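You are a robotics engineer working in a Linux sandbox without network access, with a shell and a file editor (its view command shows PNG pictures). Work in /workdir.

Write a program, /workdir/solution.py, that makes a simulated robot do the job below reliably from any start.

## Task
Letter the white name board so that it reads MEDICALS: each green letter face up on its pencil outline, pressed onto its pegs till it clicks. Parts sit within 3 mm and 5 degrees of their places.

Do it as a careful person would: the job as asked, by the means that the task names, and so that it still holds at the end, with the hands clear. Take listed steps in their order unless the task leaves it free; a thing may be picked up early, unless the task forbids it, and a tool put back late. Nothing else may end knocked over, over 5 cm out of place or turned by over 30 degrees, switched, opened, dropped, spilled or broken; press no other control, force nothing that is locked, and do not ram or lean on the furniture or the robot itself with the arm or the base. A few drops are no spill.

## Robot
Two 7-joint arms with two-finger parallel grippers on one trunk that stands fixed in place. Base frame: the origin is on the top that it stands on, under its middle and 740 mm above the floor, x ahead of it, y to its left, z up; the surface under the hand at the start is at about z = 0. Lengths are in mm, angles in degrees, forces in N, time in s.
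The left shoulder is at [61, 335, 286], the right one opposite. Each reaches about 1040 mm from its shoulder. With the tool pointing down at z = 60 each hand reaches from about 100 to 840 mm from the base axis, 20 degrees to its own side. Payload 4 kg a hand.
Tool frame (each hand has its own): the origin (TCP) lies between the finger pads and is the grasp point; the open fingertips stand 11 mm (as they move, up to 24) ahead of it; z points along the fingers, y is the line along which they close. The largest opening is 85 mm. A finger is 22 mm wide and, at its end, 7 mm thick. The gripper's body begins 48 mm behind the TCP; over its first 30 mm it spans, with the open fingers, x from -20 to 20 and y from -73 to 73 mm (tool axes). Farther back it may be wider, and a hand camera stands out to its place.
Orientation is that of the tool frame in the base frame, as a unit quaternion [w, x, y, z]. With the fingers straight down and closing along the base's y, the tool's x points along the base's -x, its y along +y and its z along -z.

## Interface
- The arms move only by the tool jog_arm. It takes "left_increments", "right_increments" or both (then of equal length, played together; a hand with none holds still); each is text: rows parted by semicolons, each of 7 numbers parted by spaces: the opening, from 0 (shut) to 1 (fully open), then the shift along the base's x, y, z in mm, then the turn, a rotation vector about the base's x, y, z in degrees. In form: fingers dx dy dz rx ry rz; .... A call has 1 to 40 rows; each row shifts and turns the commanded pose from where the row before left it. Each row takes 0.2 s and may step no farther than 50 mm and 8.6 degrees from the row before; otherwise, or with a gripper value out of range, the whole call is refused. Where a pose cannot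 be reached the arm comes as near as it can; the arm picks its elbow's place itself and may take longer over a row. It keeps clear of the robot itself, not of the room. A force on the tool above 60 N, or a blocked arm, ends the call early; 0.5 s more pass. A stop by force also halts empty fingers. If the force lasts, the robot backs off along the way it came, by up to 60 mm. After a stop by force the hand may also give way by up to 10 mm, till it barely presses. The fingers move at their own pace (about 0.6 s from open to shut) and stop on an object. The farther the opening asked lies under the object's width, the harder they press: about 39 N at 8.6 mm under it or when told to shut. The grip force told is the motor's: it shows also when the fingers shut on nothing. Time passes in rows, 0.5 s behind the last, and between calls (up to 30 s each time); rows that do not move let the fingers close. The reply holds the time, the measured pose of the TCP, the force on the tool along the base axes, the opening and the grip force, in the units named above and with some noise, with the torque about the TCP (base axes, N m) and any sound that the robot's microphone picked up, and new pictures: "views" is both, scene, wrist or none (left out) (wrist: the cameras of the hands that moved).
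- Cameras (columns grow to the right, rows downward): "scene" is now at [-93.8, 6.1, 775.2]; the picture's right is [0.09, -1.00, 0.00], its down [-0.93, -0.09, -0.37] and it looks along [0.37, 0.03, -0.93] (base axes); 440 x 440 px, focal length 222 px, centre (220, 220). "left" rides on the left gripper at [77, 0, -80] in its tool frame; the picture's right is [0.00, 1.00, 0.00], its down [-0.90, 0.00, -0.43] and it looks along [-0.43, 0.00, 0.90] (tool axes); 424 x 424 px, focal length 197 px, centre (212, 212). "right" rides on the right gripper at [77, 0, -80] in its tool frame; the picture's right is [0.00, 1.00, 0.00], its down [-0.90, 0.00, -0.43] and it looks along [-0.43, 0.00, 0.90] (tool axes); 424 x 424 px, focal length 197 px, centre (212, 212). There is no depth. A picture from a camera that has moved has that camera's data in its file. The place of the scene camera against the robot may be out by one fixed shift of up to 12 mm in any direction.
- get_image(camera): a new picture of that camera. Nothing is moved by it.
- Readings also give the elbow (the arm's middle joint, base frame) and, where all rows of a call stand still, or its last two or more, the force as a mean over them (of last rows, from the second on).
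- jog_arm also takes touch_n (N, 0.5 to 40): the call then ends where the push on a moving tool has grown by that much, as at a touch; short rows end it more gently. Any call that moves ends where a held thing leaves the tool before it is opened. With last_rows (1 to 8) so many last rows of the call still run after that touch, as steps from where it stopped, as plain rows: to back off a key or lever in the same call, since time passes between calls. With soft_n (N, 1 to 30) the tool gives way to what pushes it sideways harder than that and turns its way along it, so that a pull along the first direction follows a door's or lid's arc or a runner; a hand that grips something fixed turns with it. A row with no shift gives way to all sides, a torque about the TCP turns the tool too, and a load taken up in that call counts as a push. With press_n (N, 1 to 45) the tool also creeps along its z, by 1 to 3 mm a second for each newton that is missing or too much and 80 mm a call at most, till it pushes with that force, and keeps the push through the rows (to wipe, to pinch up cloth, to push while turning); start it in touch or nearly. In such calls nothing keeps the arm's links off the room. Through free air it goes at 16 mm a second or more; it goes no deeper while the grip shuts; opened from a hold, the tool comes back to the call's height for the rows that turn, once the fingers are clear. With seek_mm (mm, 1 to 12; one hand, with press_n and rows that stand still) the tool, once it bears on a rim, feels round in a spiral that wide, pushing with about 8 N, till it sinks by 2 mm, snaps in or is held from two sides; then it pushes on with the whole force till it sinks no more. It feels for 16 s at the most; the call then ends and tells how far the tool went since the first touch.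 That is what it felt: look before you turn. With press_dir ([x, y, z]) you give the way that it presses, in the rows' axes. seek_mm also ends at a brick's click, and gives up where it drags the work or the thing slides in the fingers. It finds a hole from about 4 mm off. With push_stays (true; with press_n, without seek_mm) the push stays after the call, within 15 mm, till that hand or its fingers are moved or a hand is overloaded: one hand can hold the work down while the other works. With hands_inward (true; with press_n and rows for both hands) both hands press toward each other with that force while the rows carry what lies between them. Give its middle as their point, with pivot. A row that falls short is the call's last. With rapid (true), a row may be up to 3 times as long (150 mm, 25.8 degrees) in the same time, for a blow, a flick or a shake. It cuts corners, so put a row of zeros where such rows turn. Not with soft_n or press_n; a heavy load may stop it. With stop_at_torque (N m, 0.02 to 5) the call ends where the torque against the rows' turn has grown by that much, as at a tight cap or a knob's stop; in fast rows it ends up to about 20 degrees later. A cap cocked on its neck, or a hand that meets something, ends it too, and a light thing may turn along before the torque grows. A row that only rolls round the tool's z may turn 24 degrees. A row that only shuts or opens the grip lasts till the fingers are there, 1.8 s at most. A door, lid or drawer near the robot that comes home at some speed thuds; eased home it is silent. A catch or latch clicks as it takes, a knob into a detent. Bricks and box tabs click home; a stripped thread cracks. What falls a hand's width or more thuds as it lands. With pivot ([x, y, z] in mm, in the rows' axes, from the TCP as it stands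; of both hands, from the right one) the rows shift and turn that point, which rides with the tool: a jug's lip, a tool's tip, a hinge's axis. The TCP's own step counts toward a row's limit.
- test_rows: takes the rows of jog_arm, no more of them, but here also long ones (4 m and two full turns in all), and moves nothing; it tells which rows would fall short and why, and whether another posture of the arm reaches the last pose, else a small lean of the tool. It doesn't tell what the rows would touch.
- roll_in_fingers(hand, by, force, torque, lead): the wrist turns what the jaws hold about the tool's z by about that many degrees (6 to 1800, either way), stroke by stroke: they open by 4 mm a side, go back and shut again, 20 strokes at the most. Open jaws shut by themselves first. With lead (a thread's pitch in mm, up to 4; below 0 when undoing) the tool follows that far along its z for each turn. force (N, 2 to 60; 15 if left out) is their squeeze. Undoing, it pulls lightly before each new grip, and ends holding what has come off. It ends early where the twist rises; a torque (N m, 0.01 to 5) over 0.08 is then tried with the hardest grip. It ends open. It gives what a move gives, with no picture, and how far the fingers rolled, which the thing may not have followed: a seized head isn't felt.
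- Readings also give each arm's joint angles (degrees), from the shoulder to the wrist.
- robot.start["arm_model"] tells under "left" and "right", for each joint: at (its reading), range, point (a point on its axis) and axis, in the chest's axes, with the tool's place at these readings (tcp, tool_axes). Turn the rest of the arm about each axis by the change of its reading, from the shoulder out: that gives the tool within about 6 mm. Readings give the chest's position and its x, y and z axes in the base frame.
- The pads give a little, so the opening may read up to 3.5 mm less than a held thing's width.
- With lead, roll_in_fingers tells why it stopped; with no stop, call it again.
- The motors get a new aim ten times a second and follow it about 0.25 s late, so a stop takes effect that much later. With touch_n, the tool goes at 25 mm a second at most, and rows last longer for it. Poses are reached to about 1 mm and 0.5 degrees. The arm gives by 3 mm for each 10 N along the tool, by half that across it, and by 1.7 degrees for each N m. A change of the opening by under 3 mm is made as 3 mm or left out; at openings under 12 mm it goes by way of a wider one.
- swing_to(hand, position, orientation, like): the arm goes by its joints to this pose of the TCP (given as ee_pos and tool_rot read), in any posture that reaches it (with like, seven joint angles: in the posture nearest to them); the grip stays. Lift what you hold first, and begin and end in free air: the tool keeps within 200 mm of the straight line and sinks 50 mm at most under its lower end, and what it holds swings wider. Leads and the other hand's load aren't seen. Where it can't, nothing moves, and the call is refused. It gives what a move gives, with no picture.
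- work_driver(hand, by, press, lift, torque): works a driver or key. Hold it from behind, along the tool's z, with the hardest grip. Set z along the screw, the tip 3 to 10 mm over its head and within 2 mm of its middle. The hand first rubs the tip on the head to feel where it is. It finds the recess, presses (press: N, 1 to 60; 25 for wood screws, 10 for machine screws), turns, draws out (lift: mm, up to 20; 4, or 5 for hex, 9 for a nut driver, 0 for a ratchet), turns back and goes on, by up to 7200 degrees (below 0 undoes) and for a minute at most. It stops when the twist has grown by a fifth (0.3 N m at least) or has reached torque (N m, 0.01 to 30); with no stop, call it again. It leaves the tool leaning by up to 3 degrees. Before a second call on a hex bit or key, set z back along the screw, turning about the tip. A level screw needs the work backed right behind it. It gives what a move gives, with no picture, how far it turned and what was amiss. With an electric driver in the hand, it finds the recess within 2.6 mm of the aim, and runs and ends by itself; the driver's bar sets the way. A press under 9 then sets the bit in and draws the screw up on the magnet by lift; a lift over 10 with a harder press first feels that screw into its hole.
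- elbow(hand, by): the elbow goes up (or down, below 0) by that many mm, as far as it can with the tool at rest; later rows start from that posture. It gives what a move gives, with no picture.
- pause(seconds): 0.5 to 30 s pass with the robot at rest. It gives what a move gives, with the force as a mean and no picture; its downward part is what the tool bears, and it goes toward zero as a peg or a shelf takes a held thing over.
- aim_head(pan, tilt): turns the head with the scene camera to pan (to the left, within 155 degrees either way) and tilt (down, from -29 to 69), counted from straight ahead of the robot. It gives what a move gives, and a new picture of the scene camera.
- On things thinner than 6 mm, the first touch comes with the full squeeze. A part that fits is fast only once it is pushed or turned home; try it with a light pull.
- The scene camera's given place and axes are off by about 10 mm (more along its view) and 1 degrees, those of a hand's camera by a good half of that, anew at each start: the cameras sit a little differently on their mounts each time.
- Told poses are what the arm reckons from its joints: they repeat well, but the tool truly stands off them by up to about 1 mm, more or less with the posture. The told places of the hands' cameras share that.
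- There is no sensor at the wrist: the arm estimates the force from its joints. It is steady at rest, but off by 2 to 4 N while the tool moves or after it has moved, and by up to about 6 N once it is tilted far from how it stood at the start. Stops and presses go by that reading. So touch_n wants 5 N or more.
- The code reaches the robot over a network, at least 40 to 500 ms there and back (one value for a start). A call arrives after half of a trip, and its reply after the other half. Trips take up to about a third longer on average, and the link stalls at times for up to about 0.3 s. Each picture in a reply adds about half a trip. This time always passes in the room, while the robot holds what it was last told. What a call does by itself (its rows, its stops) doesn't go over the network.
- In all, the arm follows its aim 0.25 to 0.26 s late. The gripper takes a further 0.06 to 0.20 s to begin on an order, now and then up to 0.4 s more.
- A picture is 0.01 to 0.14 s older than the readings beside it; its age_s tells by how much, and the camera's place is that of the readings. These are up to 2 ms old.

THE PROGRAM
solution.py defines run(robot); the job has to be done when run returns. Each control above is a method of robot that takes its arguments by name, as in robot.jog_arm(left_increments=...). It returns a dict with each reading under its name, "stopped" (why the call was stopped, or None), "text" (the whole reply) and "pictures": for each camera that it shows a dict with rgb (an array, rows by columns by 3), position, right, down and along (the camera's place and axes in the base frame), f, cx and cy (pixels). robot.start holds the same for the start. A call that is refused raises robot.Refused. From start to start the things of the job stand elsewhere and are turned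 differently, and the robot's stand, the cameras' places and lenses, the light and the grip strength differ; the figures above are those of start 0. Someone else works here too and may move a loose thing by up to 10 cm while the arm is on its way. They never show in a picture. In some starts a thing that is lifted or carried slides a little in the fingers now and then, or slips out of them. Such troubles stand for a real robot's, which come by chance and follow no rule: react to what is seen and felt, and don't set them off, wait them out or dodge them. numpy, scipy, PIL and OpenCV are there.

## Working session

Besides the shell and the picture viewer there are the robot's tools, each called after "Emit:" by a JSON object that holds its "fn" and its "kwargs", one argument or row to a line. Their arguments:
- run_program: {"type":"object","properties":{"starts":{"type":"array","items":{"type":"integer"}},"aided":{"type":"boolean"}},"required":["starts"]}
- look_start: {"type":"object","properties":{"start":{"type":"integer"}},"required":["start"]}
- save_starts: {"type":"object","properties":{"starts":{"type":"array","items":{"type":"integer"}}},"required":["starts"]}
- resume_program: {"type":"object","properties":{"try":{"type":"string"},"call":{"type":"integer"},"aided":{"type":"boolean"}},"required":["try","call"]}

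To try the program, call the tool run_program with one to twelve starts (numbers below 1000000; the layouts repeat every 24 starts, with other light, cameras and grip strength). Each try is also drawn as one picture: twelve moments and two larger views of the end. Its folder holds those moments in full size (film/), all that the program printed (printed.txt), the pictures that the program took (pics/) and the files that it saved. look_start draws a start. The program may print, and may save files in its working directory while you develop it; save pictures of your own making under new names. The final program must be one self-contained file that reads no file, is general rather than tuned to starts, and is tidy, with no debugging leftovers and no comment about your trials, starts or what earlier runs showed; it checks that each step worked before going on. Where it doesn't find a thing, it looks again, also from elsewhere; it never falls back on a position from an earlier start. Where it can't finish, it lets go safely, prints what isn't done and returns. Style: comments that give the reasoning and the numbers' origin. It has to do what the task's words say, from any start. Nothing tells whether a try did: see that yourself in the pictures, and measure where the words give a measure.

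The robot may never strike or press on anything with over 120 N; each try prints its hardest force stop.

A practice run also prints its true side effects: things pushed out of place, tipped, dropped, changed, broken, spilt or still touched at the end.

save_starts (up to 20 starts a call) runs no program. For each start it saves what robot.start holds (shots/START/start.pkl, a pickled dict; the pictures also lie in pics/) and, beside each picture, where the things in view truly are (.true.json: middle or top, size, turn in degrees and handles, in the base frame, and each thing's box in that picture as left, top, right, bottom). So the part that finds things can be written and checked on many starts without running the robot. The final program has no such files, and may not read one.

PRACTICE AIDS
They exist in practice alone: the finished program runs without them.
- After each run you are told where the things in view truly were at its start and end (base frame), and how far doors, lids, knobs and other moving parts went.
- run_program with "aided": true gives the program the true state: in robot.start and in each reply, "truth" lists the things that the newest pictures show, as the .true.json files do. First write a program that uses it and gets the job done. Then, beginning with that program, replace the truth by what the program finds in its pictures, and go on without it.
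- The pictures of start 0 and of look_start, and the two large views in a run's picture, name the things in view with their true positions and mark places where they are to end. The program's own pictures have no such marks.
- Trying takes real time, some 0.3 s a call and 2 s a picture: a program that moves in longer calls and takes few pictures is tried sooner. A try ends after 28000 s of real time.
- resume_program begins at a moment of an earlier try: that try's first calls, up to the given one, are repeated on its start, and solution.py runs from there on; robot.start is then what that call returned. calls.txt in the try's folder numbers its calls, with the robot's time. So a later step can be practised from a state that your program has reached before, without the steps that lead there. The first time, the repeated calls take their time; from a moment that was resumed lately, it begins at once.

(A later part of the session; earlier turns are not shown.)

```bash
cd /workdir; cat dev/src/d_arm.py dev/src/e_grips.py
```

```text
# ---------------------------------------------------------------- the arms

class Trouble(Exception):
    """A step didn't work; the job lets go safely, looks again and plans anew."""


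SHOULDER = np.array([60.0, 330.0, 286.0])   # the left one; the right arm is the mirror image
UPPER_ARM, FOREARM, HAND = 420.8, 314.4, 309.5   # from the arm model; HAND is wrist to TCP
EYE, SIGHT = np.array([77.0, 0, -80]), np.array([-0.43, 0, 0.903])   # hand camera, in tool axes
FULL_OPENING = 85.0
TRAVEL_HEIGHT = 95.0   # of the TCP: the fingertips and a held letter then clear 50 mm high things
# Balls that fill the hand, in tool axes with their radii: knuckles, camera, body and wrist.
BALLS = np.array([(0, 50, -58, 23), (0, -50, -58, 23), (75, 30, -90, 20), (75, -30, -90, 20),
                  (0, 0, -120, 42), (0, 0, -200, 46), (0, 0, -305, 50)], float)
# The two arms' feet and the mast, as upright columns: x, y, radius, height.
COLUMNS = np.array([(60, 330, 52, 350), (60, -330, 52, 350), (0, 0, 40, 800)], float)


def ramp(value, fine, bad):
    """A cost that is 0 up to fine, 1 at bad, and grows on with the square."""
    return np.clip((value - fine) / (bad - fine), 0, None) ** 2


def tip_ahead(opening):
    """How far the fingertips stand ahead of the TCP: 24 mm when shut, 11 mm when fully open."""
    return 24 - 13 * (opening / FULL_OPENING) ** 2.8


class Arm:
    def __init__(self, robot, hand, room):
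        self.robot, self.hand, self.room = robot, hand, room
        self.mirror = np.array([1.0, 1.0 if hand == "left" else -1.0, 1.0])
        self.shoulder = SHOULDER * self.mirror
        self.reply = robot.start
        # Each move ends about 0.4 mm off, anew, so steps are reckoned from the commanded pose.
        self.aimed = self.pose
        self.opening = FULL_OPENING
        self.mount = np.eye(4)
        self.calibrated = self.parked = self.clicked = False

    @property
    def pose(self):
        pose = shift(*self.reply[self.hand + "_ee_pos"])
        pose[:3, :3] = Rotation.from_quat(np.roll(self.reply[self.hand + "_tool_rot"], -1)).as_matrix()
        return pose

    @property
    def width(self):
        return self.reply[self.hand + "_grip_width"]

    @property
    def push(self):
        """The upward force on the tool."""
        return self.reply[self.hand + "_contact_force"][2]

    def forward(self, q):
        """The tool's pose at these joint angles."""
        flip = np.diag([*self.mirror, 1.0])
        return (flip @ shift(*SHOULDER) @ turn("z", -q[0]) @ turn("y", q[1]) @ shift(z=UPPER_ARM)
                @ turn("z", q[2]) @ turn("y", q[3]) @ shift(z=FOREARM) @ turn("z", q[4])
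                @ turn("y", q[5]) @ shift(z=HAND) @ turn("z", q[6] + 180) @ flip)

    def joints(self, pose):
        """The joint angles for a pose with the elbow straight up, or None if out of reach.

        An elbow over the line from shoulder to wrist stays away from the walls and the mast.
        """
        x_axis, _, z_axis, tcp = pose[:3].T * self.mirror
        wrist = tcp - HAND * z_axis - SHOULDER
        span = norm(wrist)
        if not UPPER_ARM - FOREARM < span < UPPER_ARM + FOREARM:
            return None
        at_shoulder = np.arccos((UPPER_ARM ** 2 + span ** 2 - FOREARM ** 2) / (2 * UPPER_ARM * span))
        at_wrist = np.arccos((FOREARM ** 2 + span ** 2 - UPPER_ARM ** 2) / (2 * FOREARM * span))
        q1 = -bearing(wrist)
        q2 = np.degrees(np.arccos(wrist[2] / span) - at_shoulder)
        q4 = np.degrees(at_shoulder + at_wrist)
        forearm = (turn("z", -q1) @ turn("y", q2 + q4))[:3, :3]
        q5, q6 = bearing(z_axis @ forearm), np.degrees(np.arccos(np.clip(z_axis @ forearm[:, 2], -1, 1)))
        if abs(q5) > 100:
            q5, q6 = wrap(q5 + 180), -q6
        q7 = bearing(-x_axis @ forearm @ (turn("z", q5) @ turn("y", q6))[:3, :3])
        return np.array([q1, q2, 0.0, q4, q5, q6, q7])

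    def crowding(self, pose):
        """The cost of the hand's nearness to the robot's own parts and to things in the room."""
        centres, radii = carry(pose, BALLS[:, :3]), BALLS[:, 3]
        bottoms = centres[:, 2] - radii
        apart = norm(centres[:, None, :2] - COLUMNS[:, :2], axis=-1) - radii[:, None] - COLUMNS[:, 2]
        own = np.maximum(apart, bottoms[:, None] - COLUMNS[:, 3]).min()
        if own < 5 or bottoms.min() < 10:
            return np.inf
        tall = np.where(bottoms < 300, self.room.gap("tall", centres), self.room.gap("edge", centres))
        low = np.where(bottoms < 50, self.room.gap("low", centres) - radii, np.inf)
        return (ramp(own, 40, 10) + min(ramp((tall - radii).min(), 30, 0), 12)
                + min(ramp(low.min(), 10, -15), 3))

    def strain(self, pose):
        """How awkward a pose is for this arm: about 0 if easy, some units if tight, or infinite."""
        q = self.joints(pose)
        # The limits are 175 for the turning joints, 145 for the elbow and 117 for the wrist's bend.
        if q is None or abs(q[0]) > 150 or not 14 < q[3] < 142 or abs(q[5]) > 112 or abs(q[6]) > 162:
            return np.inf
        across = -pose[1, 3] * self.mirror[1]
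        return (ramp(abs(q[6]), 60, 150) + ramp(q[3], 128, 141) + ramp(q[3], 45, 20)
                + ramp(abs(q[4]), 30, 90) + ramp(across, 0, 200) + self.crowding(pose))

    def jog(self, rows, **options):
        """Play rows of shifts and turns. Returns why the move was stopped, if it was."""
        text = ";".join(" ".join(f"{value:.3f}" for value in (self.opening / FULL_OPENING, *row))
                        for row in rows)
        self.reply = self.robot.jog_arm(**{self.hand + "_increments": text}, **options)
        self.parked = False
        self.clicked |= any(sound in str(self.reply.get("heard")) for sound in ("snap", "click"))
        step = nudge(np.sum(rows, 0))
        self.aimed = self.aimed.copy()
        self.aimed[:3, :3] = step[:3, :3] @ self.aimed[:3, :3]
        self.aimed[:3, 3] += step[:3, 3]
        if self.reply["stopped"] or "press_n" in options:
            self.aimed = self.pose
        return self.reply["stopped"]

    def go(self, target, pace=25.0, **options):
        """Go straight to a pose, at pace mm a row."""
        step = step_between(self.aimed, target)
        count = int(np.clip(np.ceil(max(norm(step[:3]) / pace, norm(step[3:]) / 6)), 1, 39))
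        return self.jog([step / count] * count + [np.zeros(6)], **options)

    def reach(self, target, pace=25.0, **options):
        stopped = self.go(target, pace, **options)
        missed = step_between(self.pose, target)
        if stopped or norm(missed[:3]) > 4 or norm(missed[3:]) > 3:
            self.aimed = self.pose
            raise Trouble(f"the {self.hand} hand didn't get where it was sent")

    def rise(self, height=TRAVEL_HEIGHT):
        # A move ends early where a held letter slips out, so one may not do.
        for _ in range(3):
            if self.pose[2, 3] < height - 5:
                self.go(shift(z=height - self.pose[2, 3]) @ self.pose, pace=15)
                self.aimed = self.aimed if abs(self.pose[2, 3] - height) < 5 else self.pose

    def fingers(self, opening):
        self.opening = float(np.clip(opening, 0, FULL_OPENING))
        self.jog(np.zeros((4, 6)))

    def press(self):
        """Push down till the click, then take the push off. Returns the force that it came to.

        A step adds about 5 N. Push fits take 30 N at most, and the last millimetre of the way; if
        the tool sinks farther, the letter slides in the fingers.
        """
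        floor = self.pose[2, 3] - 2.5
        for _ in range(12):
            if self.clicked or self.push > 40 or self.pose[2, 3] < floor:
                break
            self.jog([(0, 0, -1, 0, 0, 0)] * 2 + [np.zeros(6)] * 2)
            log("   press", round(self.pose[2, 3] - floor - 2.5, 1), self.reply[self.hand + "_contact_force"], self.clicked)
        hardest = self.push
        self.go(self.pose, pace=5)
        return hardest

    def swing_cost(self, start, end):
        """The worst of a swing, in which all joints turn evenly from one set of angles to another."""
        poses = [self.forward(start + part * (end - start)) for part in np.linspace(0, 1, 9)]
        path = np.array([pose[:3, 3] for pose in poses])
        # The robot takes another way if the tool would sink by 50 mm or bow out by 200 mm.
        floor = max(min(path[0, 2], path[-1, 2]) - 30, TRAVEL_HEIGHT - 10)
        bow = norm(path - np.linspace(path[0], path[-1], 9), axis=1).max()
        return (max(map(self.crowding, poses[1:-1])) + ramp(floor - path[1:-1, 2].min(), 0, 10)
                + ramp(bow, 150, 190))

    def swing(self, joints, target):
        """Go by the joints to a pose in free air. Tells whether the robot took the order."""
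        try:
            self.reply = self.robot.swing_to(
                hand=self.hand, position=target[:3, 3].tolist(), like=joints.tolist(),
                orientation=np.roll(Rotation.from_matrix(target[:3, :3]).as_quat(), 1).tolist())
        except self.robot.Refused:
            return False
        self.parked, self.aimed = False, target
        if self.reply["stopped"]:
            self.aimed = self.pose
            raise Trouble(f"the {self.hand} arm was stopped on its way")
        return True

    def travel(self, target):
        """Swing to a pose, by way of roomier postures if the direct path is tight or refused."""
        goal = self.joints(target)
        if goal is None:
            raise Trouble(f"the {self.hand} arm doesn't reach there")
        self.rise()
        for left in (3, 2, 1, 0):
            here = np.array(self.reply[self.hand + "_joint angles"])
            direct = self.swing_cost(here, goal)
            fine = max(self.crowding(self.pose), self.crowding(target)) + 0.3
            if (direct < fine or not left) and self.swing(goal, target):
                return
            # Halfway postures, with the shoulder, the elbow and the wrist's bend varied.
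            changes = np.array([(a, b, 0, c, 0, -b - c, 0) for a, b, c in itertools.product(
                (0, -20, 20), (0, -6, -12, -24), (0, -20, 20))])
            cost, stop = min(((max(self.swing_cost(here, q), self.swing_cost(q, goal),
                                   self.crowding(self.forward(q))) + norm(change) / 150, q)
                              for change in changes for q in [(here + goal) / 2 + change]
                              if 10 < q[3] < 142 and abs(q[5]) < 112), key=lambda option: option[0])
            log("via", self.hand, round(direct, 2), round(cost, 2), round(fine, 2), stop - (here + goal) / 2)
            if fine <= direct < cost + 0.2 and self.swing(goal, target):
                return
            self.swing(stop, self.forward(stop))
        raise Trouble(f"the {self.hand} arm found no way")

    def park(self):
        """High up and straight ahead of the shoulder, or as near to that as is over the table."""
        if not self.parked:
            poses = [shift(*self.shoulder[:2]) @ turn("z", around) @ shift(360, 0, 470)
                     @ pointing(0, 0) for around in sorted(range(-60, 61, 5), key=abs)]
            self.travel(max(poses, key=lambda pose: min(self.room.gap("edge", pose[:3, 3]), 130)))
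            self.parked = True

    def look(self):
        return View(self.robot.get_image(camera=self.hand)["pictures"][self.hand], self.mount)


# ---------------------------------------------------------------- grips

# The point of a letter between the pads, the camera's heading there, the width between the pads,
# and the cost of pressing the letter home in this grip (infinite: only fit for moving it about).
Grip = namedtuple("Grip", "x y heading width pressing")

# Across its height a letter is gripped where its top and bottom edges face each other, as near
# as can be to the middle between its two pegs. The fingers then stay out of the row of letters.
GRIP_X = {"M": 18, "E": -2, "D": -7, "I": 0, "C": 2.5, "A": -9, "L": -9, "S": 0}


def grips_of(name):
    grips = [Grip(GRIP_X[name], 0, heading, 54, 2 if name == "M" else 0) for heading in (0, 180)]
    if name == "M":
        # Its notches leave only the stems to grip that way, far from the middle. By its sides it
        # is held squarely, and the 13 mm to the E are enough for a finger.
        grips += [Grip(0, 0, heading, 52, 0) for heading in (90, 270)]
    for heading in range(15, 180, 15):
        u, v, _ = carry(turn("z", -heading), FACES[name].points).T
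        for middle in sorted(range(-12, 13, 2), key=abs):
            under, beside = np.abs(u - middle) < 8, np.abs(u - middle) < 18
            low, high = v[beside].min(), v[beside].max()
            touches = u[under & (v < low + 0.5)], u[under & (v > high - 0.5)]
            # The two pads have to touch nearly opposite each other, or the letter twists out.
            if all(map(len, touches)) and max(map(min, touches)) - min(map(max, touches)) < 7:
                x, y, _ = carry(turn("z", heading), (middle, (low + high) / 2, 0))
                grips += [Grip(x, y, heading + flip, high - low, np.inf) for flip in (0, 180)]
                break
    return grips


GRIPS = {name: grips_of(name) for name in WORD}
# The camera keeps 40 mm off the table down to a tilt of -30, the gripper's body up to 62.
TILTS = (0, 10, 20, -10, -20, -30, 32, 44, 54, 62)
STEEPEST_PRESS = 20
SLACK = 11.0   # by which the fingers are opened wider than a letter
PRESS_OPENING = 35.0


def hold_for(grip, tilt, clearance):
    """The tool's pose in a letter's frame, with its fingertips that far above the letter's back."""
    sin, cos = np.sin(np.radians(tilt)), np.cos(np.radians(tilt))
    # A finger is 22 mm wide; tilted, it meets the letter with a corner that lies ahead of the TCP.
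    height = clearance + tip_ahead(grip.width) * cos + 11 * abs(sin)
    return (shift(grip.x, grip.y, height) @ turn("z", grip.heading) @ shift(-9 * sin)
            @ pointing(0, tilt))


# The lying I is gripped by its ends at a tilt of -30 and set down, a quarter turn later, at 60.
# The TCP lies where a corner of the fingertips stays 2 mm above the table both times.
ROLL_GRIP = Grip(0, 0, 0, 54, np.inf)
ROLL_HOLD = shift(-18.6, 0, 21.7) @ pointing(0, 60)

LYING = shift(-THICK / 2, 0, 6.5) @ turn("y", 90)   # the I on its side

# Seat is the letter's place on the board, or None if it is to be set down, in the resting pose.
Plan = namedtuple("Plan", "cost arm name grip hold seat resting")


def seats_of(name):
    """A letter's place in the board's frame; the I and the S are the same upside down."""
    return [place_of(name) @ turn("z", flip) for flip in ((0, 180) if name in "IS" else (0,))]
```

```bash
cd /workdir; cat dev/src/f_job.py
```

```text
# ---------------------------------------------------------------- the job

class Job:
    def __init__(self, robot):
        self.robot = robot
        self.room = Room()
        self.arms = [Arm(robot, hand, self.room) for hand in ("left", "right")]
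        self.working = None      # the arm in use; the other one is parked
        self.holding = None      # the plan by which it holds a letter
        self.setbacks = 0        # troubles since it took that letter
        self.board = None
        self.lost = True         # the board has to be searched for
        self.writing = []
        self.loose = {}          # poses of the letters that have been read and are still to place
        self.placed = set()
        self.leads = []          # places that may be worth a look
        self.surveys = 0
        self.failures = Counter()
        self.done = False

    @property
    def missing(self):
        return [name for name in WORD if name not in self.placed]

    # ------------------------------------------------------------ looking

    def survey(self):
        """Take the arms out of the way; find the board and all green patches from the head."""
        if self.surveys == 0:
            for camera, picture in self.robot.start["pictures"].items():
                self.room.note(View(picture), None, camera != "scene")
        for arm in self.arms:
            arm.park()
        pan, tilt = self.robot.start["head pan, tilt"]
        # Later surveys turn the head as well, in case something lies outside the first picture.
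        views = [View(self.robot.aim_head(pan=pan + aside, tilt=tilt)["pictures"]["scene"])
                 for aside in ((0,) if self.surveys == 0 else (-30, 30, 0))]
        self.surveys += 1
        for view in reversed(views):
            guess = guess_board(view, (450, 100), 650) if self.lost else None
            if guess is not None:
                self.board, self.lost = guess, False
        if self.lost:
            raise Trouble("the board isn't in sight")
        points = grid(np.arange(0, 1200, 4.0), np.arange(-900, 1100, 4.0), 10)
        self.leads = []
        for view in reversed(views):
            self.room.note(view, self.board, False)
            for point in green_patches(view, points, 4.0, self.board):
                if all(norm(point - lead) > 40 for lead in self.leads):
                    self.leads.append(point)
        if self.surveys > 2:
            # What the head can't see may lie behind an arm or a tall thing: go over the table.
            self.leads += list(grid(np.arange(150, 1000, 170.0), np.arange(-680, 900, 170.0), 10)
                               .reshape(-1, 3))
        self.leads = [lead for lead in self.leads if self.room.gap("edge", lead) > 0]

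    def aim(self, arms, point, distance, aside=0):
        """Have one of these arms look at a point from a distance; returns the picture.

        The camera is turned by about aside from where it is with the wrist in mid range.
        """
        options = []
        for arm, turned, tilt in itertools.product(arms, range(-150, 151, 30), (0, -15, 12, 50, 65)):
            pose = pointing(bearing(point - arm.shoulder) + turned, tilt)
            pose[:3, 3] = point - pose[:3, :3] @ (EYE + distance * SIGHT)
            # Straight down, glare whitens the letters: hence no tilts near the camera's own 25.
            cost = (arm.strain(pose) + abs(turned - aside) / 60 + abs(tilt) / 50
                    + self.change_cost(arm))
            if np.isfinite(cost):
                options.append((cost, arm, pose))
        if not options:
            raise Trouble("no hand camera gets there")
        _, arm, pose = min(options, key=lambda option: option[0])
        if len(arms) > 1:
            self.engage(arm)
        arm.travel(pose)
        if arm.width < FULL_OPENING - 5:
            arm.fingers(FULL_OPENING)
        return arm.look()

    def change_cost(self, arm):
        return 0 if arm is self.working else 0.6 if arm.calibrated else 1.0

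    def engage(self, arm):
        """Make this arm the working one, with its camera calibrated."""
        for other in self.arms:
            if other is not arm:
                other.park()
        self.working = arm
        if arm.calibrated:
            return
        views, poses = [], []
        # Headings well apart show the camera's offset, places well apart its turn.
        for x, distance, aside in ((0, 320, 0), (-110, 220, 70), (110, 220, -70)):
            views.append(self.aim([arm], carry(self.board, (x, 0, 0)), distance, aside))
            poses.append(self.see_board(views[-1]))
            if poses[-1] is None:
                self.lose_board()
        mount, board, worst = calibrate(views, poses, self.board_marks())
        log("calibrated", arm.hand, step_between(np.eye(4), mount), step_between(np.eye(4), board), worst)
        if worst > 0.8:
            raise Trouble("the views of the board disagree")
        arm.mount, arm.calibrated, self.board = mount, True, board
        if not self.writing:
            self.writing = [learn_writing(views, [fit_board(view, board, self.board_marks(), False)
                                                  for view in views])]
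        for view in views:
            self.note(view)

    def lose_board(self):
        """Have the board found anew, first from the head and then from each hand."""
        self.lost = True
        for arm in self.arms:
            arm.calibrated = False
        raise Trouble("the hand camera doesn't find the board")

    def board_marks(self):
        return [BAND] + self.writing + [PENCIL[name] for name in self.missing]

    def see_board(self, view):
        """The board's pose in this picture, or None. It lies loose, so it is followed all along."""
        pose = fit_board(view, self.board, self.board_marks(), False)
        if pose is None:
            pose = fit_board(view, self.board, self.board_marks(), True)
        if pose is None:
            guess = guess_board(view, self.board[:2, 3], 130)
            pose = None if guess is None else fit_board(view, guess, self.board_marks(), True)
        log("board", fit_board.last[1:], None if pose is None else step_between(self.board, pose))
        if pose is not None:
            self.board = level(pose, BOARD_TOP)
        return pose

    def note(self, view):
        """Take in what a hand camera's picture shows; returns the loose letters read in it."""
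        self.room.note(view, self.board, True)
        letters = read_letters(view, self.board, self.missing, self.loose)
        log("read", {name: (pose[:3, 3].round(1).tolist(), round(lean(pose))) for name, pose in letters.items()})
        self.loose.update(letters)
        for pose in letters.values():
            self.leads = [lead for lead in self.leads if norm(lead[:2] - pose[:2, 3]) > 40]
        return letters

    def search(self):
        """Look at the likeliest place for a letter that hasn't been read yet."""
        seats = [carry(self.board @ place_of(name), (0, 0, 0)) for name in self.placed]
        self.leads = [lead for lead in self.leads if all(norm(lead - seat) > 40 for seat in seats)]
        if not self.leads:
            self.survey()
            return
        self.leads.sort(key=lambda lead: off_board(self.board, lead))
        lead = self.leads.pop(0)
        # Each survey's looks come from another side than those of the one before.
        self.note(self.aim(self.arms, lead, 250, (0, 60, -60, 120, -120)[(self.surveys - 1) % 5]))

    # ------------------------------------------------------------ planning

    def obstacles(self, name):
        """Points on the edges of the board and of all other known letters."""
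        poses = {other: pose for other, pose in self.loose.items() if other != name}
        poses.update({other: self.board @ place_of(other) for other in self.placed})
        return np.concatenate([carry(self.board, RIM)]
                              + [carry(pose, FACES[other].points) for other, pose in poses.items()])

    def pick_cost(self, arm, grip, tool, obstacles):
        """The cost of closing the fingers at this tool pose."""
        x, y, z = carry(inv(tool), obstacles).T
        # An open finger, 22 mm wide and 7 mm thick, with 3 mm to spare all round.
        beside = np.abs(np.abs(y) - (grip.width + SLACK + 7) / 2) < 6.5
        blocked = (beside & (np.abs(x) < 14) & (z < tip_ahead(grip.width) + 1)).any()
        return arm.strain(tool) + 20 * blocked

    def direct_plans(self, name, pose):
        """The ways to take a letter from a pose straight to its place."""
        obstacles = self.obstacles(name)
        for arm, grip, tilt, seat in itertools.product(self.arms, GRIPS[name], TILTS, seats_of(name)):
            if np.isfinite(grip.pressing) and abs(tilt) <= STEEPEST_PRESS:
                hold = hold_for(grip, tilt, self.clearance(pose))
                cost = (grip.pressing + abs(tilt) / 10 + arm.strain(self.board @ seat @ hold)
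                        + self.failures[name, arm.hand, grip])
                if np.isfinite(cost):
                    cost += self.pick_cost(arm, grip, pose @ hold, obstacles) + self.change_cost(arm)
                    yield Plan(cost, arm, name, grip, hold, seat, np.eye(4))

    def clearance(self, pose):
        """How far the fingertips stay above a letter's back: on the board they clear the pegs."""
        return 3.0 if pose[2, 3] < 8 else np.clip(BOARD_TOP + PEG_HIGH + 1.5 - pose[2, 3], 3, 8.5)

    def relay_plans(self, name, pose):
        """The ways to pick a letter up in order to set it down elsewhere on the table."""
        obstacles = self.obstacles(name)
        if lean(pose) > 60:
            holds = [(ROLL_GRIP, ROLL_HOLD, np.eye(4), 0)]
            # If the fingers or the camera have no room for the roll, the lying I is moved first.
            holds += [(grip, inv(LYING) @ hold_for(grip, tilt, 3.0), LYING, 6 + abs(tilt) / 20)
                      for grip in GRIPS[name][:2] for tilt in TILTS]
        else:
            holds = [(grip, hold_for(grip, tilt, self.clearance(pose)), np.eye(4),
                      4 + abs(tilt) / 20 + 0.5 * np.isinf(grip.pressing))
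                     for grip in GRIPS[name] for tilt in TILTS]
        for arm, (grip, hold, resting, cost) in itertools.product(self.arms, holds):
            cost += (self.pick_cost(arm, grip, pose @ hold, obstacles) + self.change_cost(arm)
                     + self.failures[name, arm.hand, grip])
            yield Plan(cost, arm, name, grip, hold, None, resting)

    def best_plan(self, name):
        pose = self.loose[name]
        plans = list(self.direct_plans(name, pose)) if lean(pose) < 60 else []
        if not any(plan.cost < 4 for plan in plans):
            plans += self.relay_plans(name, pose)
        return min(plans, key=lambda plan: plan.cost)

    def best_spot(self, plan, shunned):
        """A free place on the table for the held letter, from which its next move is easy."""
        arm, resting = plan.arm, plan.resting
        taken = np.concatenate([self.obstacles(plan.name), np.reshape(self.leads + shunned, (-1, 3))])
        spots = grid(np.arange(150, 800, 25.0), np.arange(-600, 800, 25.0), 0).reshape(-1, 3)
        free = np.minimum(self.room.gap("low", spots),
                          norm(spots[:, None, :2] - taken[::3, :2], axis=-1).min(1))
        out = norm((spots - arm.shoulder)[:, :2], axis=1)
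        # A letter with the open fingers round it takes up 45 mm to each side.
        costs = (ramp(free, 85, 60) + 9 * (free < 50) + 50 * (off_board(self.board, spots) < 40)
                 + ramp(np.abs(out - 520), 80, 200) + norm(spots - arm.pose[:3, 3], axis=1) / 500)
        if lean(resting) > 60:
            onward = [(other, ROLL_HOLD, 0.6 * (other is not arm)) for other in self.arms]
        else:
            onward = [(other, hold, grip.pressing + abs(tilt) / 10 + 0.6 * (other is not arm)
                       + other.strain(self.board @ seat @ hold))
                      for other, grip, tilt, seat in itertools.product(
                          self.arms, GRIPS[plan.name][:4], (0, 10, 20, -10, -20), seats_of(plan.name))
                      for hold in [hold_for(grip, tilt, 3.0)]]
            onward = sorted(onward, key=lambda option: option[2])[:4]
        options = []
        for k, heading in itertools.product(np.argsort(costs)[:80:2], range(0, 360, 20)):
            pose = shift(*spots[k]) @ turn("z", heading) @ resting
            cost = costs[k] + arm.strain(pose @ plan.hold)
            if np.isfinite(cost):
                then = min(other.strain(pose @ hold) + extra for other, hold, extra in onward)
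                options.append((cost + min(then, 20), pose))
        if not options:
            raise Trouble("there is no spot to set a letter down")
        return min(options, key=lambda option: option[0])[1]

    # ------------------------------------------------------------ handling

    def fetch(self, plan):
        """Pick a letter up. Tells whether it did; if the letter lies elsewhere, it is to plan anew."""
        arm, name = plan.arm, plan.name
        planned = self.loose[name]
        arm.travel(shift(z=72) @ planned @ plan.hold)
        arm.fingers(plan.grip.width + SLACK)
        view = arm.look()
        pose = self.note(view).get(name)
        if pose is None and lean(planned) < 60:
            pose = fit_lying(view, name, planned)
        if pose is None:
            del self.loose[name]
            self.leads.append(planned[:3, 3])
            self.failures[name, arm.hand, plan.grip] += 0.5
            self.note(self.aim([arm], planned[:3, 3], 280))
            return False
        if name in "IS" and pose[:3, 1] @ planned[:3, 1] < 0 and lean(pose) < 60:
            pose = pose @ turn("z", 180)
        self.loose[name] = pose
        moved = step_between(planned, pose)
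        log("hover", name, moved)
        tool = pose @ plan.hold
        if (norm(moved[:3]) > 12 or norm(moved[3:]) > 12
                or self.pick_cost(arm, plan.grip, tool, self.obstacles(name)) > plan.cost + 3):
            return False
        if norm(moved[:3]) > 3 or norm(moved[3:]) > 3:
            arm.reach(shift(z=60) @ tool)
        del self.loose[name]
        self.leads.append(pose[:3, 3])
        self.failures[name, arm.hand, plan.grip] += 2
        arm.reach(tool, pace=5, touch_n=8)
        arm.fingers(0)
        self.holding, self.setbacks = plan, 0
        log("grip", name, arm.width, plan.grip.width)
        if abs(arm.width - plan.grip.width + 0.5) > (3 if plan.seat is not None else 8):
            arm.fingers(arm.width + SLACK if arm.width > 10 else plan.grip.width + SLACK)
            self.holding = None
            raise Trouble(f"the fingers didn't close on the {name}")
        arm.rise()
        self.check_grip()
        self.leads.pop()
        self.failures[name, arm.hand, plan.grip] -= 2
        return True

    def check_grip(self):
        plan = self.holding
        if plan.arm.width < 0.5 * plan.grip.width:
            raise Trouble(f"the {plan.name} slipped out of the fingers")

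    def measure_hold(self, view):
        """Find the held letter in a picture, as it may have slid. Tells whether it was found."""
        plan = self.holding
        tool, held = plan.arm.pose, inv(plan.hold)
        spread = (2, 2, 1.5, 1, 1, 2, 0.3)
        found = fit(view, tool @ held, [FACES[plan.name]], spread, (5, 3, 2, 2))
        if found.share < 0.75:
            # Between flat pads it can slide along the tool's x and z, and turn about its y.
            starts = [tool @ shift(x, 0, z + 15) @ turn("y", angle) @ shift(z=-15) @ held
                      for x, z, angle in itertools.product((0, -6, 6, -12, 12), (0, 5, 10),
                                                           (0, -12, 12, -25, 25))]
            found = max((fit(view, start, [FACES[plan.name]], ASKEW, (5, 3, 2)) for start in starts),
                        key=lambda found: found.share)
        log("hand", plan.name, round(found.share, 2), step_between(held, inv(tool) @ found.pose))
        if found.share > 0.65:
            self.holding = plan._replace(hold=inv(found.pose) @ tool)
        return found.share > 0.65

    def let_go(self, slack):
        arm = self.holding.arm
        arm.fingers(arm.width + slack)
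        self.holding = None
        arm.rise()

    def set_down(self):
        """Put the held letter on a free spot of the table."""
        arm, name, shunned = self.holding.arm, self.holding.name, []
        for _ in range(4):
            spot = self.best_spot(self.holding, shunned)
            log("spot", spot[:3, 3], bearing(spot[:, 1]) - 90)
            arm.travel(shift(z=72) @ spot @ self.holding.hold)
            self.check_grip()
            tool = spot @ self.holding.hold
            if lean(spot) < 60 and self.measure_hold(arm.look()):
                # A letter that has turned too far to be laid flat is left to tip over by itself.
                if np.isfinite(arm.strain(spot @ self.holding.hold)):
                    tool = spot @ self.holding.hold
                else:
                    self.holding = self.holding._replace(hold=inv(spot) @ tool)
            arm.go(shift(z=50) @ tool)
            if not arm.go(shift(z=8) @ tool, pace=5, touch_n=8):
                arm.go(shift(z=-3) @ tool, pace=1, touch_n=5)
            self.check_grip()
            log("down", step_between(tool, arm.pose))
            if arm.pose[2, 3] < tool[2, 3] + 7:
                self.let_go(SLACK)
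                self.loose[name] = spot
                return
            shunned += [spot[:3, 3]] * 3
        raise Trouble(f"no spot took the {name}")

    def line_up(self):
        """Bring the held letter just over its pegs; returns the tool's pose with the letter home.

        Letter and board are measured in the same picture, so the arm's own errors drop out.
        """
        arm, name = self.holding.arm, self.holding.name
        for _ in range(6):
            self.check_grip()
            view = arm.look()
            board = self.see_board(view)
            if board is None and arm.pose[2, 3] < 200:
                arm.rise(250)
                continue
            if board is None:
                self.lose_board()
            if not self.measure_hold(view):
                raise Trouble(f"the {name} can't be made out in the fingers")
            home = board @ self.holding.seat @ self.holding.hold
            ready = shift(z=PEG_HIGH + 3) @ home
            miss = step_between(arm.pose, ready)
            log("miss", name, miss)
            if not np.isfinite(arm.strain(home)):
                raise Trouble(f"the {name} can't be brought to its place in this grip")
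            if norm(miss[:2]) > 15 or norm(miss[3:]) > 15:
                arm.travel(shift(z=54) @ home)
                continue
            if norm(miss[:2]) > 4 or norm(miss[3:]) > 4:
                arm.reach(shift(z=PEG_HIGH + THICK + 5) @ home)
            arm.reach(ready, pace=5, touch_n=8)
            if norm(miss[:3]) < 2.5 and norm(miss[3:]) < 2:
                return home
        raise Trouble(f"the {name} doesn't come to rest over its pegs")

    def seat(self):
        """Lower the held letter onto its pegs, press it home and let go."""
        arm, name, seat = self.holding.arm, self.holding.name, self.holding.seat
        arm.travel(shift(z=54) @ self.board @ seat @ self.holding.hold)
        arm.clicked = False
        for _ in range(3):
            home = self.line_up()
            home = shift(*EXTRA.pop(name, (0, 0))) @ home
            arm.go(shift(z=PEG_HIGH + 3) @ home)
            arm.go(shift(z=-2) @ home, pace=1, touch_n=6)
            log("touch", name, step_between(home, arm.pose), arm.push)
            # On its pegs it sinks to 1 mm above home by itself; on their tips it stays 7 mm up.
            if arm.pose[2, 3] > home[2, 3] + 3:
                arm.jog(np.zeros((2, 6)), press_n=10, press_dir=[0, 0, -1], seek_mm=4)
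                log("seek", name, step_between(home, arm.pose), arm.push, arm.reply["text"].split("\n")[0])
            self.check_grip()
            if arm.pose[2, 3] < home[2, 3] + 3:
                break
            arm.go(shift(z=6) @ arm.pose)
        else:
            raise Trouble(f"the {name} doesn't go onto its pegs")
        arm.press()
        debug_seated(self, arm, name, seat)
        # 3 mm to each side keep a finger clear of the next letter.
        self.let_go(6)
        self.verify(arm, name, arm.clicked)

    def verify(self, arm, name, pressed):
        """Look at a letter's place. It is done if it lies there and has been pressed home."""
        view = arm.look()
        self.see_board(view)
        place = self.board @ place_of(name)
        pose = fit_letter(view, name, place, ASKEW)
        log("verify", name, pressed, fit_letter.last.share, step_between(place, fit_letter.last.pose))
        if pose is None:
            self.leads.append(place[:3, 3])
        elif pressed and self.on_pegs(name, pose):
            self.placed.add(name)
        else:
            self.loose[name] = pose

    def on_pegs(self, name, pose):
        """Whether a letter lies at its place, to within what a picture tells."""
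        misses = [step_between(self.board @ seat, pose) for seat in seats_of(name)]
        return any(norm(miss[:2]) < 2.5 and abs(miss[2]) < 3 and norm(miss[3:]) < 5 for miss in misses)

    def press_on_face(self, name):
        """Press a letter that is on its pegs with the fingertips: a weak grip slips before the click."""
        # At this opening the fingertips land on the middles of its outer strokes.
        options = [(arm.strain(tool) + grip.pressing + abs(tilt) / 5 + self.change_cost(arm), arm, tool)
                   for arm, grip, tilt in itertools.product(self.arms, GRIPS[name], TILTS[:5])
                   for tool in [self.board @ place_of(name)
                                @ hold_for(grip._replace(width=PRESS_OPENING), tilt, THICK)]]
        cost, arm, tool = min(options, key=lambda option: option[0])
        del self.loose[name]
        if not np.isfinite(cost):
            raise Trouble(f"no hand gets to the {name}")
        hold = inv(self.board) @ tool
        self.engage(arm)
        arm.travel(shift(z=45) @ tool)
        arm.fingers(PRESS_OPENING)
        tool = self.see_board(arm.look())
        if tool is None:
            self.lose_board()
        tool = tool @ hold
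        arm.clicked = False
        arm.reach(shift(z=8) @ tool, pace=5, touch_n=8)
        arm.go(shift(z=-3) @ tool, pace=1, touch_n=6)
        log("face touch", name, step_between(tool, arm.pose), arm.push)
        hardest = arm.press()
        arm.rise()
        arm.fingers(FULL_OPENING)
        # A letter that takes more than any push fit needs, and is silent, was home already.
        self.verify(arm, name, arm.clicked or hardest > 35)

    def recover(self):
        """After a trouble with a letter in the hand: set it down, or look where it has fallen."""
        plan = self.holding
        arm = plan.arm
        arm.fingers(0)
        if arm.width > 0.5 * plan.grip.width:
            self.setbacks += 1
            if self.setbacks < 3:
                return self.set_down()
            # No spot will do, so the letter is laid on whatever is below it.
            arm.go(shift(z=-arm.pose[2, 3]) @ arm.pose, pace=5, touch_n=6)
            self.let_go(SLACK)
        self.holding = None
        below = at_height(arm.pose[:2, 3], 10)
        self.leads.append(below)
        self.note(self.aim([arm], below, 280))

    def inspect(self):
        """Look once more at all letters, half of the word at a time."""
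        for half in (WORD[:4], WORD[4:]):
            middle = np.mean([carry(self.board @ place_of(name), (0, 0, THICK)) for name in half], 0)
            view = self.aim(self.arms, middle, 230)
            self.see_board(view)
            for name in half:
                pose = fit_letter(view, name, self.board @ place_of(name), ASKEW)
                log("inspect", name, round(fit_letter.last.share, 2), step_between(self.board @ place_of(name), fit_letter.last.pose))
                if pose is None or not self.on_pegs(name, pose):
                    self.placed.remove(name)
                    self.leads.append(carry(self.board @ place_of(name), (0, 0, THICK)))
        self.done = not self.missing

    def step(self):
        """Do the next thing that needs doing."""
        if self.holding:
            return self.recover()
        if self.lost:
            return self.survey()
        if not self.missing:
            return self.inspect()
        for name, pose in self.loose.items():
            if self.on_pegs(name, pose):
                return self.press_on_face(name)
        plans = [plan for plan in map(self.best_plan, self.loose) if np.isfinite(plan.cost)]
        plan = min(plans, key=lambda plan: plan.cost, default=None)
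        unread = len(self.missing) > len(self.loose)
        if plan is None or (unread and self.leads and plan.cost > 4):
            return self.search()
        if not plan.arm.calibrated:
            return self.engage(plan.arm)
        log("PLAN", plan.name, plan.arm.hand, round(plan.cost, 2), plan.grip, plan.seat is not None, "tilt", round(90 - lean(plan.hold @ turn("y", 90))))
        self.engage(plan.arm)
        if self.fetch(plan):
            return self.set_down() if plan.seat is None else self.seat()

    def finish(self):
        """Leave nothing in the fingers, and take the hands away."""
        for action in [self.recover] * 3 + [arm.park for arm in self.arms]:
            try:
                if self.holding or action != self.recover:
                    action()
            except (Trouble, self.robot.Refused) as trouble:
                print("At the end:", trouble)


def run(robot):
    job, troubles = Job(robot), 0
    # Without troubles the job takes about 20 steps.
    for _ in range(120):
        if job.done or troubles > 20:
            break
        try:
            job.step()
        except (Trouble, robot.Refused) as trouble:
            print("Trouble:", trouble)
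            troubles += 1
    job.finish()
    print("The board reads MEDICALS." if job.done else f"Not done: {' '.join(job.missing)}")
```

```bash
cd /workdir; cat dev/debug.py dev/x3.py dev/x4.py dev/load.py dev/pr.sh dev/pics.py dev/t13.py; ls runs/010_start0 runs/009_start0; ls shots | head -50
```

```text
# ================= development only =================
import pickle, traceback
np.set_printoptions(precision=2, suppress=True, linewidth=200)
class Rec:
    def __init__(s, robot):
        s._r = robot; s.start = robot.start; s.Refused = robot.Refused; s.calls = [('start', {}, robot.start)]; s.t = 0; s.truth = {}
    def __getattr__(s, name):
        def call(**kw):
            try:
                r = getattr(s._r, name)(**kw)
            except s._r.Refused as e:
                print('   REFUSED', name, e, kw.get('position')); s.calls.append((name, kw, str(e))); raise
            s.calls.append((name, kw, r)); s.t = r.get('t', s.t)
            odd = {k: v for k, v in r.items() if not k.startswith(("left", "right", 'chest', 'head', 'pictures', 'text', 'taken', 'truth', 'stopped in', 'stopped (', 'stops so')) and k != 't' and v}
            if 'changed by as much' in (odd.get('stopped') or ''): odd['stopped'] = 'touch'
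            if odd and odd != {'stopped': 'touch'}: print('   #%d' % (len(s.calls) - 1), name, odd)
            if name == 'swing_to':
                q = np.array(r[kw['hand'] + '_joint angles'])
                if np.abs(q - kw['like']).max() > 10: print('   POSTURE', q, np.array(kw['like']))
            for t in r.get('truth') or []: s.truth[t['name']] = t
            return r
        return call
REC = None
def log(*a):
    if REC is not None: print('[%d t%.0f]' % (len(REC.calls) - 1, REC.t), *[np.array(x) if isinstance(x, tuple) and x and isinstance(x[0], (float, np.floating)) and not hasattr(x, '_fields') else x for x in a])
def recorded(main):
    def run(robot):
        global REC
        REC = Rec(robot)
        try:
            main(REC)
        except Exception:
            print(traceback.format_exc())
        finally:
            pickle.dump(REC.calls, open('calls.pkl', 'wb'))
    return run
EXTRA = {}
SEATED = []
def debug_seated(job, arm, name, seat):
    pic = REC.get_image(camera=arm.hand)['pictures'][arm.hand]; view = View(pic, arm.mount)
    board = job.see_board(view)
    if board is None: return
    f = fit(view, arm.pose @ inv(job.holding.hold), [FACES[name]], (2, 2, 1.5, 1, 1, 2, 0.3), (5, 3, 2, 2))
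    log('SEATED', name, arm.clicked, round(f.share, 2), step_between(np.eye(4), inv(board @ seat) @ f.pose), 'force', arm.reply[arm.hand + '_finger_force'])
    SEATED.append((name, arm.clicked, pic, arm.mount, board @ seat, arm.pose @ inv(job.holding.hold)))
    pickle.dump(SEATED, open('seated.pkl', 'wb'))
run = recorded(run)
EXTRA.update({'L': (1.5, -1.5), 'E': (0, 1.6)})
import glob,pickle,time,sys,json
sys.path.insert(0,'/workdir/dev')
_src=''.join(open(f).read() for f in sorted(glob.glob('/workdir/dev/src/*.py')))
open('/workdir/dev/all.py','w').write(_src)
exec(compile(_src,'/workdir/dev/all.py','exec'))
from dbg import *
np.set_printoptions(precision=2,suppress=True,linewidth=170)
def shot(s):
    p=pickle.load(open(f'/workdir/shots/{s}/start.pkl','rb')); T={}
    for c in ('scene','left','right'):
        d=json.load(open(f'/workdir/shots/{s}/pics/000_{c}.true.json'))
        for t in (d['things'] if isinstance(d,dict) else d): T[t['name']]=t
    return p,T
#!/bin/bash
grep -v "^   #[0-9]* [a-z_]* {'hardest press[^,]*, trunk[^,]*}$" runs/$1/printed.txt | grep -v "   press\|\] board\|read {}" | sed "s/; the commanded pose.*//" | cut -c1-${2:-190}
import sys,pickle,cv2,numpy as np
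sys.path.insert(0,'/workdir/dev')
from dbg import sheet
C=pickle.load(open('runs/'+sys.argv[1]+'/calls.pkl','rb'))
ims=[]
for a in sys.argv[2:]:
    i=int(a)
    for cam,pic in C[i][2]['pictures'].items():
        im=cv2.resize(pic['rgb'][:,:,::-1],(700,700),interpolation=cv2.INTER_CUBIC); im=(255*(im/255.)**.75).astype('u1')
        cv2.putText(im,f'{i} {cam}',(5,20),0,.7,(0,255,255),2); ims.append(im)
sheet(ims,min(len(ims),3 if len(ims)!=4 else 2))
exec(open('dev/load.py').read())
D=[d for f in sys.argv[1:] for d in pickle.load(open(f'runs/{f}/seated.pkl','rb'))]
ims=[]
for name,clicked,pic,mount,seat,exp in D:
    v=View(pic,mount)
    for SHARP in (0,1):
        t=trace(v,seat,FACES[name],2); e0=misses(v,seat,[t]); e1=misses(v,seat,[t],1.0); d=-e0/(e1-e0)
        res={}
        for p,x,nn in zip(t.points,d,t.normals): res.setdefault(tuple(nn.round(2)[:2])+(round(float(p@nn),1),),[]).append((x,*p[:2]))
        f=fit(v,exp,[FACES[name]],(2,2,1.5,1,1,2,.3),(5,3,2,2))
        print(name,SHARP,step_between(np.eye(4),inv(seat)@f.pose),carry(inv(seat),v.camera[:3,3]))
        if name in 'AM': print('   ',' '.join('(%.0f,%.0f):%+.2f'%(*np.mean(l,0)[1:],np.median(np.array(l)[:,0])) for k,l in res.items()))
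    c=v.pixels(carry(seat,(0,0,THICK))).astype(int)
    ims.append(draw(globals(),pic,v,[(seat,[FACES[name]],2)],(c[0]-60,c[1]-60,c[0]+60,c[1]+60),6))
sheet(ims,3)
runs/009_start0:
calls.pkl
calls.txt
film
film.png
pics
printed.txt
seated.pkl
solution.py

runs/010_start0:
calls.pkl
calls.txt
film
film.png
pics
printed.txt
seated.pkl
solution.py
0
1
10
11
12
13
14
15
16
17
18
19
2
20
21
22
23
3
4
5
6
7
8
9
```

```bash
cd /workdir; dev/pr.sh runs/010_start0 220 | head -300
```

```text
grep: runs/runs/010_start0/printed.txt: No such file or directory
```

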